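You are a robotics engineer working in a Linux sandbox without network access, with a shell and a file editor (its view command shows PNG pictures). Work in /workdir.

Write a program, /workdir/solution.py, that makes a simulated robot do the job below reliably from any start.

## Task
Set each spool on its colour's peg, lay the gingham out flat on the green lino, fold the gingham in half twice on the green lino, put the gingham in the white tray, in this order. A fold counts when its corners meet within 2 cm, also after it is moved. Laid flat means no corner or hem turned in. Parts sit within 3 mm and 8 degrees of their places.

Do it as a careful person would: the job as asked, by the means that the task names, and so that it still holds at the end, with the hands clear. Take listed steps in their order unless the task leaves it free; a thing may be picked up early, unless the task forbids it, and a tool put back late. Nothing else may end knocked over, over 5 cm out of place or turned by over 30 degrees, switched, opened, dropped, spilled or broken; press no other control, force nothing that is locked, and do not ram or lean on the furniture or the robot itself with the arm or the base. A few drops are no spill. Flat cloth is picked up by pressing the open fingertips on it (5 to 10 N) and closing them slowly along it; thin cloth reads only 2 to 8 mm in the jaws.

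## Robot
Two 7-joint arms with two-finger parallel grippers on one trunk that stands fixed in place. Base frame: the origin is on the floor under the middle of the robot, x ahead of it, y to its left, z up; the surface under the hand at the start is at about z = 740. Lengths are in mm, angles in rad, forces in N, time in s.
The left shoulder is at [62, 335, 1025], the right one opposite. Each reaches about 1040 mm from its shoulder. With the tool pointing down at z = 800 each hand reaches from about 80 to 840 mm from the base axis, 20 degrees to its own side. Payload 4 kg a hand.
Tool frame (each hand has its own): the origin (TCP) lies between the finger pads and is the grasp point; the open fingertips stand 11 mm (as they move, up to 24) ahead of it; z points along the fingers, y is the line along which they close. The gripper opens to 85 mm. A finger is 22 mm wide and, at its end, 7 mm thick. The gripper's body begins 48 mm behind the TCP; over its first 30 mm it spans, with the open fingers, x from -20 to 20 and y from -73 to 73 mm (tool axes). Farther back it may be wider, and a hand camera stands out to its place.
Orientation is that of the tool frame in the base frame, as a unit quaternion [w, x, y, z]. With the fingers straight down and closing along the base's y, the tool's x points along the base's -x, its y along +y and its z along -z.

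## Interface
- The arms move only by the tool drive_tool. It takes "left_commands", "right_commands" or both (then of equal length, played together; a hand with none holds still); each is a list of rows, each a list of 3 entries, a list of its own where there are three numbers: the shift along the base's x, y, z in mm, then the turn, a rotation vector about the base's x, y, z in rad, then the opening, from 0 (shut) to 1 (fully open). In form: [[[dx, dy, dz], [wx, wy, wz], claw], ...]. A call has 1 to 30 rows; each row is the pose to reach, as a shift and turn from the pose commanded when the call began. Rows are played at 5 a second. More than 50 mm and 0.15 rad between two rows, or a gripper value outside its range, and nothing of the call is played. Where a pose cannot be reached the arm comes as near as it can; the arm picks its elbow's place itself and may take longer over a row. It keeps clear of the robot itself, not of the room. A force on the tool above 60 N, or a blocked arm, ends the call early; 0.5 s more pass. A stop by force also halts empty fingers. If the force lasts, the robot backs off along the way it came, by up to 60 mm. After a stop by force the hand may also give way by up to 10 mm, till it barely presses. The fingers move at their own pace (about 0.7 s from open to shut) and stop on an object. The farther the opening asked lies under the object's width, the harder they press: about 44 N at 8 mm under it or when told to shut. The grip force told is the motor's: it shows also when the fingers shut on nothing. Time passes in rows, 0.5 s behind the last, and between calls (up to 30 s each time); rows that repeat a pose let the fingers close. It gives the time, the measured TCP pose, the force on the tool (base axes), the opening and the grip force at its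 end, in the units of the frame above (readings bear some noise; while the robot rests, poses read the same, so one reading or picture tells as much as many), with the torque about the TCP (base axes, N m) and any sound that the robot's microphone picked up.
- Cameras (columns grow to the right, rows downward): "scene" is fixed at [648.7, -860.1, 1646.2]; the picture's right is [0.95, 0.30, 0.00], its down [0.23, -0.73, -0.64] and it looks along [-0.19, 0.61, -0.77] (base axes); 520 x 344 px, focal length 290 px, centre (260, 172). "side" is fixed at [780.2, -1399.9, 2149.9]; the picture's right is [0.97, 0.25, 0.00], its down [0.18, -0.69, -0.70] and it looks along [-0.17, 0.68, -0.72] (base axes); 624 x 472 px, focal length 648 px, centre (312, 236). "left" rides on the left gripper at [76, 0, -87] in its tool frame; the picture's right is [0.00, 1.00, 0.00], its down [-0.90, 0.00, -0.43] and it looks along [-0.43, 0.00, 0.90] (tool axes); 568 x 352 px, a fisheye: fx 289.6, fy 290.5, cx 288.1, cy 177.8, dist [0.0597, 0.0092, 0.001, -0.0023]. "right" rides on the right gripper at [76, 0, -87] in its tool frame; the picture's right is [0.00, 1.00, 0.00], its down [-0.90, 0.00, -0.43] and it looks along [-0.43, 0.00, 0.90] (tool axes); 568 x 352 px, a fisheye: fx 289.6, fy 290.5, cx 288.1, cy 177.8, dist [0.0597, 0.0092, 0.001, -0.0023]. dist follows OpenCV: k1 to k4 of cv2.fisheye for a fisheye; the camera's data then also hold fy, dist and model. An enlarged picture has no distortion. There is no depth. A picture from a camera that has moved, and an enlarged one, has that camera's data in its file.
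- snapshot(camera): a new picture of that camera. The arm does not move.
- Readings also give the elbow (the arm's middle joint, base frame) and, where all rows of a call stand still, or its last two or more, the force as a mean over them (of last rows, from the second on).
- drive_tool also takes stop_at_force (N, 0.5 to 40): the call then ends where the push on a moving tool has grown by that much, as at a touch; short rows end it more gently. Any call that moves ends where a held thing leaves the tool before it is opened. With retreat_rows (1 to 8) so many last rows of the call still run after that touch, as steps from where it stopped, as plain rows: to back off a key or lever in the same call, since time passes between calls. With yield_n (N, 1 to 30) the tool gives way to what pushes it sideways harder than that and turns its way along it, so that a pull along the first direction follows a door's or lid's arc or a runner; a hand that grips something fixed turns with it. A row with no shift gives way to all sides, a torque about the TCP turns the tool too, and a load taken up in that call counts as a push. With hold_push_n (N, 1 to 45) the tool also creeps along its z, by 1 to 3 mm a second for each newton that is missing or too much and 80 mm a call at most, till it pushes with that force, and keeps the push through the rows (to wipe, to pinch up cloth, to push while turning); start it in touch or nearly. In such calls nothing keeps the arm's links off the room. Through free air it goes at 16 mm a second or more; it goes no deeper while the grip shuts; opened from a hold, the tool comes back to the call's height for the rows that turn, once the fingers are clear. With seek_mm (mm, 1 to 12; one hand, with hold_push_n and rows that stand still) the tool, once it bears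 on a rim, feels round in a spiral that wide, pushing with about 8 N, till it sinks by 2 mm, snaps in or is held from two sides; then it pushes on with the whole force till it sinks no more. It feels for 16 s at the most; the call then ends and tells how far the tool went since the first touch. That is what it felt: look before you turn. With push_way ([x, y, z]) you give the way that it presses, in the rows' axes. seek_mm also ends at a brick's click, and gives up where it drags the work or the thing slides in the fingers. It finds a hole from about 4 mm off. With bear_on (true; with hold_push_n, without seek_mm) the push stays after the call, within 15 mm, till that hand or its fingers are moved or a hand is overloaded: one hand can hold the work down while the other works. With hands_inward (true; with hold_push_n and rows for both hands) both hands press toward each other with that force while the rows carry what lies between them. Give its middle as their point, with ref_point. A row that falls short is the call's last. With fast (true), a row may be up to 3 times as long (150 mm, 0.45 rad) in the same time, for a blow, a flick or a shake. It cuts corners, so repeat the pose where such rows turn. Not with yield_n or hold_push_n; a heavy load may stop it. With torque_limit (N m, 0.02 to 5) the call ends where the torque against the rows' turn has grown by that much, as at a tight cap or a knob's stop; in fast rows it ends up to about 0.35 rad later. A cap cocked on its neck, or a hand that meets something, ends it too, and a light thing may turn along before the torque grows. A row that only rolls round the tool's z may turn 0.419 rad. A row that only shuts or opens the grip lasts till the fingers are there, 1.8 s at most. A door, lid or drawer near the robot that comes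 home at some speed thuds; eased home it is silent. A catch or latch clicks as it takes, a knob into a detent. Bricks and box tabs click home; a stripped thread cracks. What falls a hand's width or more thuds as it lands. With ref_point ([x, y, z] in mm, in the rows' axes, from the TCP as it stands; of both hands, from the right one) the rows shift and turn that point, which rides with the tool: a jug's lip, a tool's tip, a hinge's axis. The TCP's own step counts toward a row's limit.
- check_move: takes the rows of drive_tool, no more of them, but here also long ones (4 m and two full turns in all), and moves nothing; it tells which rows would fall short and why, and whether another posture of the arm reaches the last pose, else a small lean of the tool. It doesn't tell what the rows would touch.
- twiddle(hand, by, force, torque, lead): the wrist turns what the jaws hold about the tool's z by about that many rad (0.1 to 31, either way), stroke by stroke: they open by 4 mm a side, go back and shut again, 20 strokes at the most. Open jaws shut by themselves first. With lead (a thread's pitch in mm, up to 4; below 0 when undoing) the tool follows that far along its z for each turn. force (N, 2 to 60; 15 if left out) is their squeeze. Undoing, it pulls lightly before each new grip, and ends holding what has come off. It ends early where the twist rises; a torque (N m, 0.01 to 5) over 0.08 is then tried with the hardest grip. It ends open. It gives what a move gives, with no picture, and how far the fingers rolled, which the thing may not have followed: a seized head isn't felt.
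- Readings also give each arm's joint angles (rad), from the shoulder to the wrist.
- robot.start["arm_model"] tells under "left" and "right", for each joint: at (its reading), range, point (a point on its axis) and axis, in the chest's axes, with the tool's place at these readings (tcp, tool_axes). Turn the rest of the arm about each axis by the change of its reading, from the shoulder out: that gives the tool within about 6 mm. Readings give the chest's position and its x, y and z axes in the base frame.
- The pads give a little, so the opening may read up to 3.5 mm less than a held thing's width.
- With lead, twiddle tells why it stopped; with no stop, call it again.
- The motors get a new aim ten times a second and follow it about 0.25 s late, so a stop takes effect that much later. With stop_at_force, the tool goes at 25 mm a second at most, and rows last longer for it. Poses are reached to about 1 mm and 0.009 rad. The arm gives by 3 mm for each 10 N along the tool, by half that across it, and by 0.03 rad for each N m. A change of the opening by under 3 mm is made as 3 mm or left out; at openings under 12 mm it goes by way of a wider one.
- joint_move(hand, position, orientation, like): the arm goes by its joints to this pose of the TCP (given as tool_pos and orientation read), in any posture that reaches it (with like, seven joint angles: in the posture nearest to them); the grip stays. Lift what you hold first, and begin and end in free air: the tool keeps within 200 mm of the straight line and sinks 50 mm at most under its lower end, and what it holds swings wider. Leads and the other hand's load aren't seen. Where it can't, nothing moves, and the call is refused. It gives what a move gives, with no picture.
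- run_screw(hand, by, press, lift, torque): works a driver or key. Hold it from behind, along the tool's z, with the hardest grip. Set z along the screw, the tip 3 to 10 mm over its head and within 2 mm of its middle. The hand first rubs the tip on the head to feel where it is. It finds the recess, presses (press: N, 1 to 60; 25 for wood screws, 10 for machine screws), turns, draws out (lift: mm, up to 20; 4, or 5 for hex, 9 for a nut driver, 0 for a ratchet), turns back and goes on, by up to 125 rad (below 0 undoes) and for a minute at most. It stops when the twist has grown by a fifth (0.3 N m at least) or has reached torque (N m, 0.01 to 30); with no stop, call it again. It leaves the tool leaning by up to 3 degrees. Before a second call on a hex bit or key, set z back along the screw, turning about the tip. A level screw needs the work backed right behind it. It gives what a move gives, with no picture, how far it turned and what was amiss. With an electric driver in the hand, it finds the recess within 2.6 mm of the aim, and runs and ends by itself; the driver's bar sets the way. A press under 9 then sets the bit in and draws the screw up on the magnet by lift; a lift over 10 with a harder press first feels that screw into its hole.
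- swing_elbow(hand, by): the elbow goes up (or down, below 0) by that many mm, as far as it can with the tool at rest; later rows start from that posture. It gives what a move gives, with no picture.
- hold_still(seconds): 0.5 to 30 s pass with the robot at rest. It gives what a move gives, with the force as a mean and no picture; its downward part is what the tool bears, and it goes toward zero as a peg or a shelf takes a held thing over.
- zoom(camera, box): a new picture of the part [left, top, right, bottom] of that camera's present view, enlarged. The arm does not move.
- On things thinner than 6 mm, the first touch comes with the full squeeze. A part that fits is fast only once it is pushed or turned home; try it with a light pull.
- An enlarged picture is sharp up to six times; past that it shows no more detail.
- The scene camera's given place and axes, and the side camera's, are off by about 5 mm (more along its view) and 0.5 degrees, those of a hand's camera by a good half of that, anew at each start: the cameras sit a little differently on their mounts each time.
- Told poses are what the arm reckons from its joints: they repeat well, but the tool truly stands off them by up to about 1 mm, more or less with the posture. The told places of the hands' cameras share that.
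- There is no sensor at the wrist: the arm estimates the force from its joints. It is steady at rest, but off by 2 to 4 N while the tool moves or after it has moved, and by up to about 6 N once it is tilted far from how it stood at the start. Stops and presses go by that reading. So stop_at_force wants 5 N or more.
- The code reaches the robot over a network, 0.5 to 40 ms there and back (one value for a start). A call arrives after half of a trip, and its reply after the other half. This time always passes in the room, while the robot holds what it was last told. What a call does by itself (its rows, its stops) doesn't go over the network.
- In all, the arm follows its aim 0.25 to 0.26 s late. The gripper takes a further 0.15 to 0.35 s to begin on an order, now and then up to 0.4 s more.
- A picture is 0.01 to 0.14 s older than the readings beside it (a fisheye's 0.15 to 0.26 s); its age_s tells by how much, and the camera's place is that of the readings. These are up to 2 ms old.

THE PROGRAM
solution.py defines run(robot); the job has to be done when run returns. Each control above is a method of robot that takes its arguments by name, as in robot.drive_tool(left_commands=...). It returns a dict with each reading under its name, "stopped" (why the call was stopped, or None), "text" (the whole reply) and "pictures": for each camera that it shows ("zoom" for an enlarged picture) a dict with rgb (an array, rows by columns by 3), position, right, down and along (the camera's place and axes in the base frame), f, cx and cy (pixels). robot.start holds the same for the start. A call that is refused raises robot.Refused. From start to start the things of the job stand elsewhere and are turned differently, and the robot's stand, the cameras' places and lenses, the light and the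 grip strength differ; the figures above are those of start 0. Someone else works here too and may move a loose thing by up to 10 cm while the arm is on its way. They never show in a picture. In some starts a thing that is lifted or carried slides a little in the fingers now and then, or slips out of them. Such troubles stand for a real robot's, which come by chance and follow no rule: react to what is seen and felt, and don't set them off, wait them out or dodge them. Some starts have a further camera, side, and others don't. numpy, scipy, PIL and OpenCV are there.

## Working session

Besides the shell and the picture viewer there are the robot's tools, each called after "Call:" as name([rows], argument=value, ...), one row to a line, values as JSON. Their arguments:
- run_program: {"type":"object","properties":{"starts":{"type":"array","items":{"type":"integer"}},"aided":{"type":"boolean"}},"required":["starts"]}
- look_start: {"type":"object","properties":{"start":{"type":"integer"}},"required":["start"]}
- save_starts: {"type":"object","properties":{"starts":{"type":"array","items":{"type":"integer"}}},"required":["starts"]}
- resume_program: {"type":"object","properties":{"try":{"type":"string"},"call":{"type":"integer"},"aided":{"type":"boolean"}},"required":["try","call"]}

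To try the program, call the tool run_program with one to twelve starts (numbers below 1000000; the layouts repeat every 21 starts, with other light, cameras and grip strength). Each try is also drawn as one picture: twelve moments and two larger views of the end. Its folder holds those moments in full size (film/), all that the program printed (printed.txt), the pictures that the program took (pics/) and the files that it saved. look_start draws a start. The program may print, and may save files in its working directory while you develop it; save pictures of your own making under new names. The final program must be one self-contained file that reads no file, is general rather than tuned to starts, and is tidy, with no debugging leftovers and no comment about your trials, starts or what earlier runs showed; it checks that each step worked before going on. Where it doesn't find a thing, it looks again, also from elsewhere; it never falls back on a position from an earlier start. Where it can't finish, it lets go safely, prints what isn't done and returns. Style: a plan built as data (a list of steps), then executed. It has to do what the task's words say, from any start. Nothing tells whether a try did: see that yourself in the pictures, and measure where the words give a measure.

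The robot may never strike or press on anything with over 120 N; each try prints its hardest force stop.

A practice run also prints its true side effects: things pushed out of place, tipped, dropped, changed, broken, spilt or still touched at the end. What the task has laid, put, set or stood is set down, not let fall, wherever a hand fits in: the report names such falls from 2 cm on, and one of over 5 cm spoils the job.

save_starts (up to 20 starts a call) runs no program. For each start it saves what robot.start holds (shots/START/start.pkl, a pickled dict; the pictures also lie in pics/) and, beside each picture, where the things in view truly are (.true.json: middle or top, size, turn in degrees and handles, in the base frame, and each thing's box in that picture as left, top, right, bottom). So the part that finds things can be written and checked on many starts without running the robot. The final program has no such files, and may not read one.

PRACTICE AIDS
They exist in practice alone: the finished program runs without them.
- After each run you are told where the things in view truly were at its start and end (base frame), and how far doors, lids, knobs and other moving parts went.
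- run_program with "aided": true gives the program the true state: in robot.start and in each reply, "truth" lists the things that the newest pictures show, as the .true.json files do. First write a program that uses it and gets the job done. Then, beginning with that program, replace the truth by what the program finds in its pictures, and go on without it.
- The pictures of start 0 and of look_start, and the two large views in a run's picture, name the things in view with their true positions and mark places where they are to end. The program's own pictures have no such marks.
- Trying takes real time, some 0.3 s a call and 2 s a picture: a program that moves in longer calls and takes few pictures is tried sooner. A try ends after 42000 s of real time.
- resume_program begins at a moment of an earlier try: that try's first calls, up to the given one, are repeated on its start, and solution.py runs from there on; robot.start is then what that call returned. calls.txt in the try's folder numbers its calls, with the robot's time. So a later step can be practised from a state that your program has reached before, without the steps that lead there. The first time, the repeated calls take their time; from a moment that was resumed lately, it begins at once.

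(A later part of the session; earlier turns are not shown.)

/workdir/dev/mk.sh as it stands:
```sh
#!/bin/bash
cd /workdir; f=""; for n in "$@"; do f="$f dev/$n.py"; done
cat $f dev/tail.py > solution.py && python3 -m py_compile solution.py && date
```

```bash
cd /workdir && ls dev && wc -l dev/{motion,see,seecloth,bench,spools,tray,cloth,fold,plan,log,clog,x,full,tail}.py && cat dev/all.sh
```

```text
all.sh
base.py
bench.py
cal.py
cal2.py
cal3.py
cast.py
clog.py
cloth.py
cloth_v1.py
cloth_v2.py
cloth_v3.py
cs.py
ctx.sh
curl.py
dbg.py
e1.py
e10.py
e11.py
e12.py
e13.py
e14.py
e15.py
e16.py
e17.py
e18.py
e19.py
e2.py
e20.py
e21.py
e23.py
e24.py
e25.py
e26.py
e27.py
e28.py
e29.py
e3.py
e30.py
e31.py
e32.py
e33.py
e34.py
e35.py
e36.py
e37.py
e38.py
e39.py
e4.py
e40.py
e41.py
e42.py
e43.py
e44.py
e45.py
e5.py
e6.py
e7.py
e8.py
e9.py
ears.py
ed.py
fine.py
fold.py
fold_v1.py
fold_v2.py
full.py
h.py
held.py
lay.py
log.py
mk.sh
mont.py
motion.py
noS.py
pj.py
plan.py
pp.py
r.sh
res.sh
rough.py
see.py
seecloth.py
seecloth_v1.py
seq.py
show.sh
spools.py
sum.py
t1.py
t2.py
t3.py
t4.py
t5.py
t6.py
t7.py
tail.py
tray.py
varpics.py
w.py
x.py
y.py
z.py
  185 dev/motion.py
  307 dev/see.py
  112 dev/seecloth.py
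  194 dev/bench.py
  267 dev/spools.py
   68 dev/tray.py
  366 dev/cloth.py
  194 dev/fold.py
   44 dev/plan.py
   31 dev/log.py
   24 dev/clog.py
   21 dev/x.py
   12 dev/full.py
   10 dev/tail.py
 1835 total
#!/bin/bash
/workdir/dev/mk.sh motion see seecloth bench spools tray cloth fold plan log clog x full "$@"
```

```bash
cd /workdir && cat dev/motion.py dev/bench.py
```

```text
import collections
import contextlib
import itertools

import cv2
import numpy as np
from scipy.spatial.transform import Rotation

HANDS = ("left", "right")
SHOULDER = {"left": np.array([62.0, 335.0, 1025.0]), "right": np.array([62.0, -335.0, 1025.0])}
UPPER_ARM, FOREARM, HAND_LENGTH = 421.0, 314.0, 310.0
FULL_OPENING = 85.0
DOWN = np.diag([-1.0, 1.0, -1.0])
CAMERA_AT = np.array([76.0, 0.0, -87.0])
UP = np.array([0.0, 0.0, 1.0])


def norm(v):
    return float(np.linalg.norm(v))


def unit(v):
    v = np.asarray(v, float)
    return v / max(norm(v), 1e-9)


def at(xy, z):
    return np.array([xy[0], xy[1], z], float)


def heading(v):
    return float(np.arctan2(v[1], v[0]))


def toward(angle):
    return np.array([np.cos(angle), np.sin(angle)])


def across(v):
    return np.array([-v[1], v[0]], float)


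def wrap(angle, period=2 * np.pi):
    return (angle + period / 2) % period - period / 2


def rotation(vector):
    return Rotation.from_rotvec(vector).as_matrix()


def other(hand):
    return HANDS[hand == "left"]


def side_of(hand):
    return np.sign(SHOULDER[hand][1])


def tip_ahead(width):
    """How far the fingertips stand ahead of the TCP at this opening."""
    return float(np.sqrt(57.15 ** 2 - (width / 2 - 4.9) ** 2) - 32.8)


class Pose:
    """A hand's place, its yaw (not wrapped), the way and angle its tips lean, and its opening."""

    def __init__(self, p, yaw, lean=(0.0, 0.0), width=FULL_OPENING):
        self.p, self.yaw = np.array(p, float), float(yaw)
        self.lean, self.width = np.array(lean, float), float(width)

    @property
    def axes(self):
        return rotation([self.lean[1], -self.lean[0], 0]) @ rotation([0, 0, self.yaw]) @ DOWN

    def but(self, **changes):
        return Pose(**{**vars(self), **changes})

    def shifted(self, shift):
        return self.but(p=self.p + shift)

    def blend(self, goal, t):
        return Pose(**{k: v + t * (vars(goal)[k] - v) for k, v in vars(self).items()})


def split_axes(axes):
    """The yaw and lean of a tool frame."""
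    z = axes[:, 2]
    lean = unit(z[:2]) * np.arccos(np.clip(-z[2], -1, 1))
    upright = rotation([lean[1], -lean[0], 0]).T @ axes
    return heading(-upright[:, 0]), lean


def mid_yaw(hand, p):
    """The yaw at which the wrist's last joint stands in the middle of its range."""
    return heading(np.asarray(p)[:2] - SHOULDER[hand][:2]) + np.pi


def easy_yaw(hand, p, yaw, period=np.pi):
    """Of the yaws that are alike, the one that leaves the wrist most room."""
    middle = mid_yaw(hand, p)
    return middle + wrap(yaw - middle, period)


def in_reach(hand, pose, margin=30.0):
    z = pose.axes[:, 2]
    arm = pose.p - HAND_LENGTH * z - SHOULDER[hand]
    d = norm(arm)
    if not 265 < d < UPPER_ARM + FOREARM - margin:
        return False
    along = (d * d + UPPER_ARM ** 2 - FOREARM ** 2) / (2 * d)
    elbow = along * arm / d + np.sqrt(UPPER_ARM ** 2 - along ** 2) * unit(UP - arm * arm[2] / d ** 2)
    return unit(arm - elbow) @ z > np.cos(1.9)


def reachable(hand, pose):
    """The pose, with the tips leaning away from the shoulder as far as the arm needs."""
    outward = unit(pose.p[:2] - SHOULDER[hand][:2])
    for angle in np.arange(0, 1.3, 0.03):
        trial = pose.but(lean=pose.lean + angle * outward)
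        if in_reach(hand, trial):
            return trial
    return pose


class Arms:
    """Moves the hands through absolute poses."""

    def __init__(self, robot):
        self.robot, self.last = robot, robot.start
        self.asked = {h: 0.0 if self.last[h + "_finger_force"] > 5 else self.opening(h) for h in HANDS}

    def opening(self, hand):
        return min(float(self.last[hand + "_gripper_width"]), FULL_OPENING)

    def force(self, hand):
        return np.array(self.last[hand + "_force"], float)

    def pose(self, hand):
        w, x, y, z = self.last[hand + "_orientation"]
        yaw, lean = split_axes(Rotation.from_quat([x, y, z, w]).as_matrix())
        p = self.last[hand + "_tool_pos"]
        roll = self.last[hand + "_joint angles"][6] * (1 if hand == "left" else -1)
        guess = mid_yaw(hand, p) - roll
        return Pose(p, guess + wrap(yaw - guess), lean, self.asked[hand])

    def move(self, paths, step=45.0, turn=0.14, **options):
        """Takes each hand through its list of poses; the lists are equally long and played together."""
        now = {h: self.pose(h) for h in paths}
        rows = {h: [] for h in paths}
        for goals in zip(*paths.values()):
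            legs = [(now[h], goal) for h, goal in zip(paths, goals)]
            count = max(self.rows_needed(a, b, step, turn) for a, b in legs)
            for h, (a, b) in zip(paths, legs):
                rows[h] += [a.blend(b, (i + 1) / count) for i in range(count)]
                now[h] = b
        for first in range(0, len(next(iter(rows.values()))), 30):
            part = {h: rows[h][first:first + 30] for h in paths}
            self.last = self.robot.drive_tool(**{h + "_commands": self.encode(h, part[h]) for h in paths}, **options)
            self.asked.update({h: part[h][-1].width for h in paths})
            if self.last["stopped"]:
                return False
            if "hold_push_n" not in options and any(norm(self.pose(h).p - part[h][-1].p) > 8 for h in paths):
                return False
        return True

    @staticmethod
    def rows_needed(a, b, step, turn):
        tilt, roll = norm(b.lean - a.lean), abs(b.yaw - a.yaw)
        upright = max(norm(a.lean), norm(b.lean)) < 0.5
        angle = np.hypot(tilt, roll) * 1.05 if upright else tilt + roll
        return int(max(1, np.ceil(norm(b.p - a.p) / step), np.ceil(angle / turn)))

    def encode(self, hand, poses):
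        base = self.pose(hand)
        return [[(q.p - base.p).tolist(), Rotation.from_matrix(q.axes @ base.axes.T).as_rotvec().tolist(),
                 float(np.clip(q.width / FULL_OPENING, 0, 1))] for q in poses]

    def go(self, hand, *poses, **options):
        return self.move({hand: poses}, **options)

    def grip(self, widths):
        self.move({h: [self.pose(h).but(width=w)] for h, w in widths.items()})

    def rest(self, seconds=0.5):
        self.last = self.robot.hold_still(seconds=seconds)


# ---------------------------------------------------------------- the hands at the table

LOOK_LEAN = 0.245
CLEAR_Z = TABLE + 125
HOME_POSTURE = [-0.3, 0.25, -0.25, 1.55, 0.05, 1.38, 0.0]


class Trouble(Exception):
    """A move or a grip did not go as it should."""


def hand_shape(pose):
    """Balls (x, y, z, radius) that fill the hand."""
    half, tip = pose.width / 2, tip_ahead(pose.width)
    finger = [(x, half + 4.5, tip - back, 4.5) for x in (-7, 0, 7) for back in (4.5, 12)]
    finger += [(x, half + 8, tip - back, 8) for x in (-4, 4) for back in (22, 34)]
    finger += [(0, half + 16, -28, 16), (0, 25 + half / 2, -55, 22)]
    body = [(0, 0, -70, 25), (0, 0, -105, 45), (0, 0, -150, 48), (0, 0, -200, 48), (0, 0, -260, 50),
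            (76, 0, -98, 28), (50, 0, -125, 28), (-45, 0, -135, 26)]
    balls = np.concatenate([finger, np.array(finger) * [1, -1, 1, 1], body])
    return np.column_stack([pose.p + balls[:, :3] @ pose.axes.T, balls[:, 3]])


def clearance(view, levels, pose):
    """The hand's least distance from the things in levels, which maps a height to the distance from those that high."""
    balls, least = hand_shape(pose), 1e3
    for height, distance in levels.items():
        over = np.maximum(balls[:, 2] - height, 0)
        low = over < balls[:, 3]
        if low.any():
            least = min(least, (view.at(distance, balls[low, :2]) - np.sqrt(balls[low, 3] ** 2 - over[low] ** 2)).min())
    return least


def eye_pose(hand, xy, height, yaw=None, width=FULL_OPENING):
    """The pose in which the hand's camera looks down on this place from that height over the table."""
    yaw = mid_yaw(hand, xy) if yaw is None else easy_yaw(hand, xy, yaw)
    pose = Pose((0, 0, 0), yaw, -LOOK_LEAN * toward(yaw), width)
    pose = pose.but(p=at(xy, TABLE + height) - pose.axes @ CAMERA_AT)
    wrist = pose.p - HAND_LENGTH * pose.axes[:, 2] - SHOULDER[hand]
    return pose.shifted(unit(wrist) * (np.clip(norm(wrist), 285, 690) - norm(wrist)))


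def parked(hand):
    place = np.array([400.0, side_of(hand) * 480, TABLE + 330])
    return Pose(place, mid_yaw(hand, place))


class Bench:
    """The robot's hands and cameras, and what they have seen of the table."""

    def __init__(self, robot):
        self.robot, self.arms = robot, Arms(robot)
        self.offsets, self.gains = {hand: np.zeros(3) for hand in HANDS}, {}
        self.overview, self.table = [], None

    def move(self, paths, **options):
        if not self.arms.move(paths, **options):
            raise Trouble(self.arms.last["stopped"] or "a pose is out of reach")

    def go(self, hand, *poses, **options):
        self.move({hand: poses}, **options)

    def travel(self, hand, goal, height=CLEAR_Z):
        """Goes to the goal by a way that stays over what is on the table."""
        now = self.arms.pose(hand)
        rise, fall = (pose.but(p=at(pose.p, max(pose.p[2], height))) for pose in (now, goal))
        steps = [rise] if now.p[2] < height - 5 else []
        steps += [within_reach(hand, rise.blend(fall, t)) for t in (0.25, 0.5, 0.75)] + [fall]
        if goal.p[2] < height:
            steps += [fall.blend(goal, t) for t in (0.4, 0.7, 0.88, 1)]
        self.go(hand, *steps)

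    def travel_both(self, goals):
        """Takes the hands to their goals together, over what is on the table."""
        paths = {}
        for hand, goal in goals.items():
            rise, fall = (pose.but(p=at(pose.p, max(pose.p[2], CLEAR_Z))) for pose in (self.arms.pose(hand), goal))
            paths[hand] = [within_reach(hand, rise.blend(fall, t)) for t in (0, 0.25, 0.5, 0.75)]
            paths[hand] += [fall, fall.blend(goal, 0.5), fall.blend(goal, 0.85), goal]
        self.move(paths)

    def picture(self, hand, box=ABOVE_FINGERS):
        self.arms.rest()
        shot = self.robot.zoom(camera=hand, box=list(box))["pictures"]["zoom"]
        if hand not in self.gains:
            self.gains[hand] = white_balance(shot["rgb"])
        return Picture(shot, self.offsets[hand], self.gains[hand])

    def look(self, hand, xy, height, yaw=None, box=ABOVE_FINGERS):
        self.travel(hand, eye_pose(hand, xy, height, yaw))
        return self.picture(hand, box)

    def park(self, hand):
        """Takes the hand out of the other one's way."""
        if norm(self.arms.pose(hand).p - parked(hand).p) > 20:
            self.travel(hand, parked(hand))

    def lift_clear(self, hand):
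        """Raises the hand well over everything on the table, its fingers pointing down."""
        now = self.arms.pose(hand)
        if now.p[2] < TABLE + 240:
            first = now.but(p=now.p + 45 * UP, lean=now.lean * min(1, 0.8 / max(norm(now.lean), 0.1)))
            middle = mid_yaw(hand, now.p)
            high = Pose(at(now.p, TABLE + 260), np.clip(now.yaw, middle - 2, middle + 2), width=now.width)
            self.arms.go(hand, first, reachable(hand, within_reach(hand, high)))

    def swing_to(self, hand, pose):
        """Goes by the joints to this pose high over the table, the elbow up and a little outward."""
        self.lift_clear(hand)
        x, y, z, w = Rotation.from_matrix(pose.axes).as_quat()
        try:
            self.arms.last = self.robot.joint_move(hand=hand, position=pose.p.tolist(), orientation=[w, x, y, z],
                                                   like=HOME_POSTURE)
        except self.robot.Refused:
            self.arms.go(hand, pose)

    def go_home(self):
        for hand in HANDS:
            self.lift_clear(hand)
        for hand in sorted(HANDS, key=lambda h: self.arms.pose(h).p[0]):
            self.swing_to(hand, parked(hand))

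    def untwist(self):
        """Goes home if an arm has worked itself into a twisted posture."""
        for hand in HANDS:
            _, shoulder, upper_arm, _, forearm, wrist, _ = self.arms.last[hand + "_joint angles"]
            if max(abs(upper_arm), abs(forearm)) > 1.2 or wrist < 0 or shoulder < -0.45:
                print(stamp(), "untwist", hand, self.arms.last[hand + "_joint angles"])  # dev
                return self.go_home()

    def look_with_both(self, places, height):
        """A wide picture from each hand, the cameras on the inner side."""
        self.travel_both({hand: eye_pose(hand, xy, height, np.pi / 2 + np.pi * (hand == "right"))
                          for hand, xy in zip(HANDS, places)})
        return [self.picture(hand, WIDE) for hand in HANDS]

    def survey(self):
        """Looks the whole table over and finds the lino."""
        self.map_table(self.look_with_both(((530, 330), (530, -230)), 500) +
                       self.look_with_both(((530, 50), (530, -510)), 500))

    def get_ready(self):
        self.go_home()
        self.survey()
        self.calibrate()

    def calibrate(self):
        """Measures where the hands' cameras sit, against bare lino."""
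        for hand in HANDS:
            self.park(other(hand))
            reach = np.linalg.norm(self.table.xy - SHOULDER[hand][:2], axis=-1)
            aim = self.free_place(self.table, (480, 0), (reach < 570) & (self.table.xy[..., 0] > 380)) + [60, 0]
            self.travel(hand, Pose(at(aim, TABLE + 130), easy_yaw(hand, aim, np.pi, 2 * np.pi)))
            self.offsets[hand] = camera_offset(self.picture(hand, FINGERTIPS))
        for hand, picture in zip(itertools.cycle(HANDS), self.overview):
            picture.eye = picture.eye + self.offsets[hand] @ picture.axes
        self.map_table(self.overview)
        self.park("right")

    def map_table(self, pictures):
        self.overview, self.table = pictures, Map(pictures, TABLE, (540, -85), np.array([400, 640]), 2.0)
        view = self.table
        patches = [patch for patch in view.outlines(view.grown(view.grown(view.lino, -8), 8)) if area(patch) > 60 ** 2]
        if not patches or area(patches[0]) < 300 ** 2:
            raise Trouble("the green lino is not in sight")
        self.lino = view.filled(cv2.boxPoints(cv2.minAreaRect(np.vstack(patches).astype(np.float32))))

    def on_lino(self, xy, margin=0.0):
        return self.table.at(self.table.grown(self.lino, margin), xy) > 0.5

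    def free_place(self, view, near, allowed, ignored=False):
        """A place on the lino with plenty of room round it, drawn toward near."""
        bare = view.grown(view.grown(view.lino | ignored, 3), -3) & self.on_lino(view.xy)
        merit = np.minimum(view.distance(~bare), 130) - 0.15 * np.linalg.norm(view.xy - near, axis=-1)
        return view.xy[np.unravel_index(np.where(allowed, merit, -1e4).argmax(), merit.shape)]


def within_reach(hand, pose):
    """The pose, raised if that takes the wrist far enough from the shoulder."""
    wrist = pose.p - HAND_LENGTH * pose.axes[:, 2] - SHOULDER[hand]
    return pose.shifted(UP * max(np.sqrt(max(275 ** 2 - wrist[:2] @ wrist[:2], 0)) - wrist[2], 0) * (norm(wrist) < 275))


def off_shoulder(hand, pose):
    """The pose, leaning about its TCP toward the shoulder as far as it takes to keep the wrist from there."""
    inward = unit(SHOULDER[hand][:2] - pose.p[:2])
    for angle in np.arange(0, 0.6, 0.03):
        trial = pose.but(lean=pose.lean + angle * inward)
        if norm(trial.p - HAND_LENGTH * trial.axes[:, 2] - SHOULDER[hand]) > 275:
            return trial
    return pose
```

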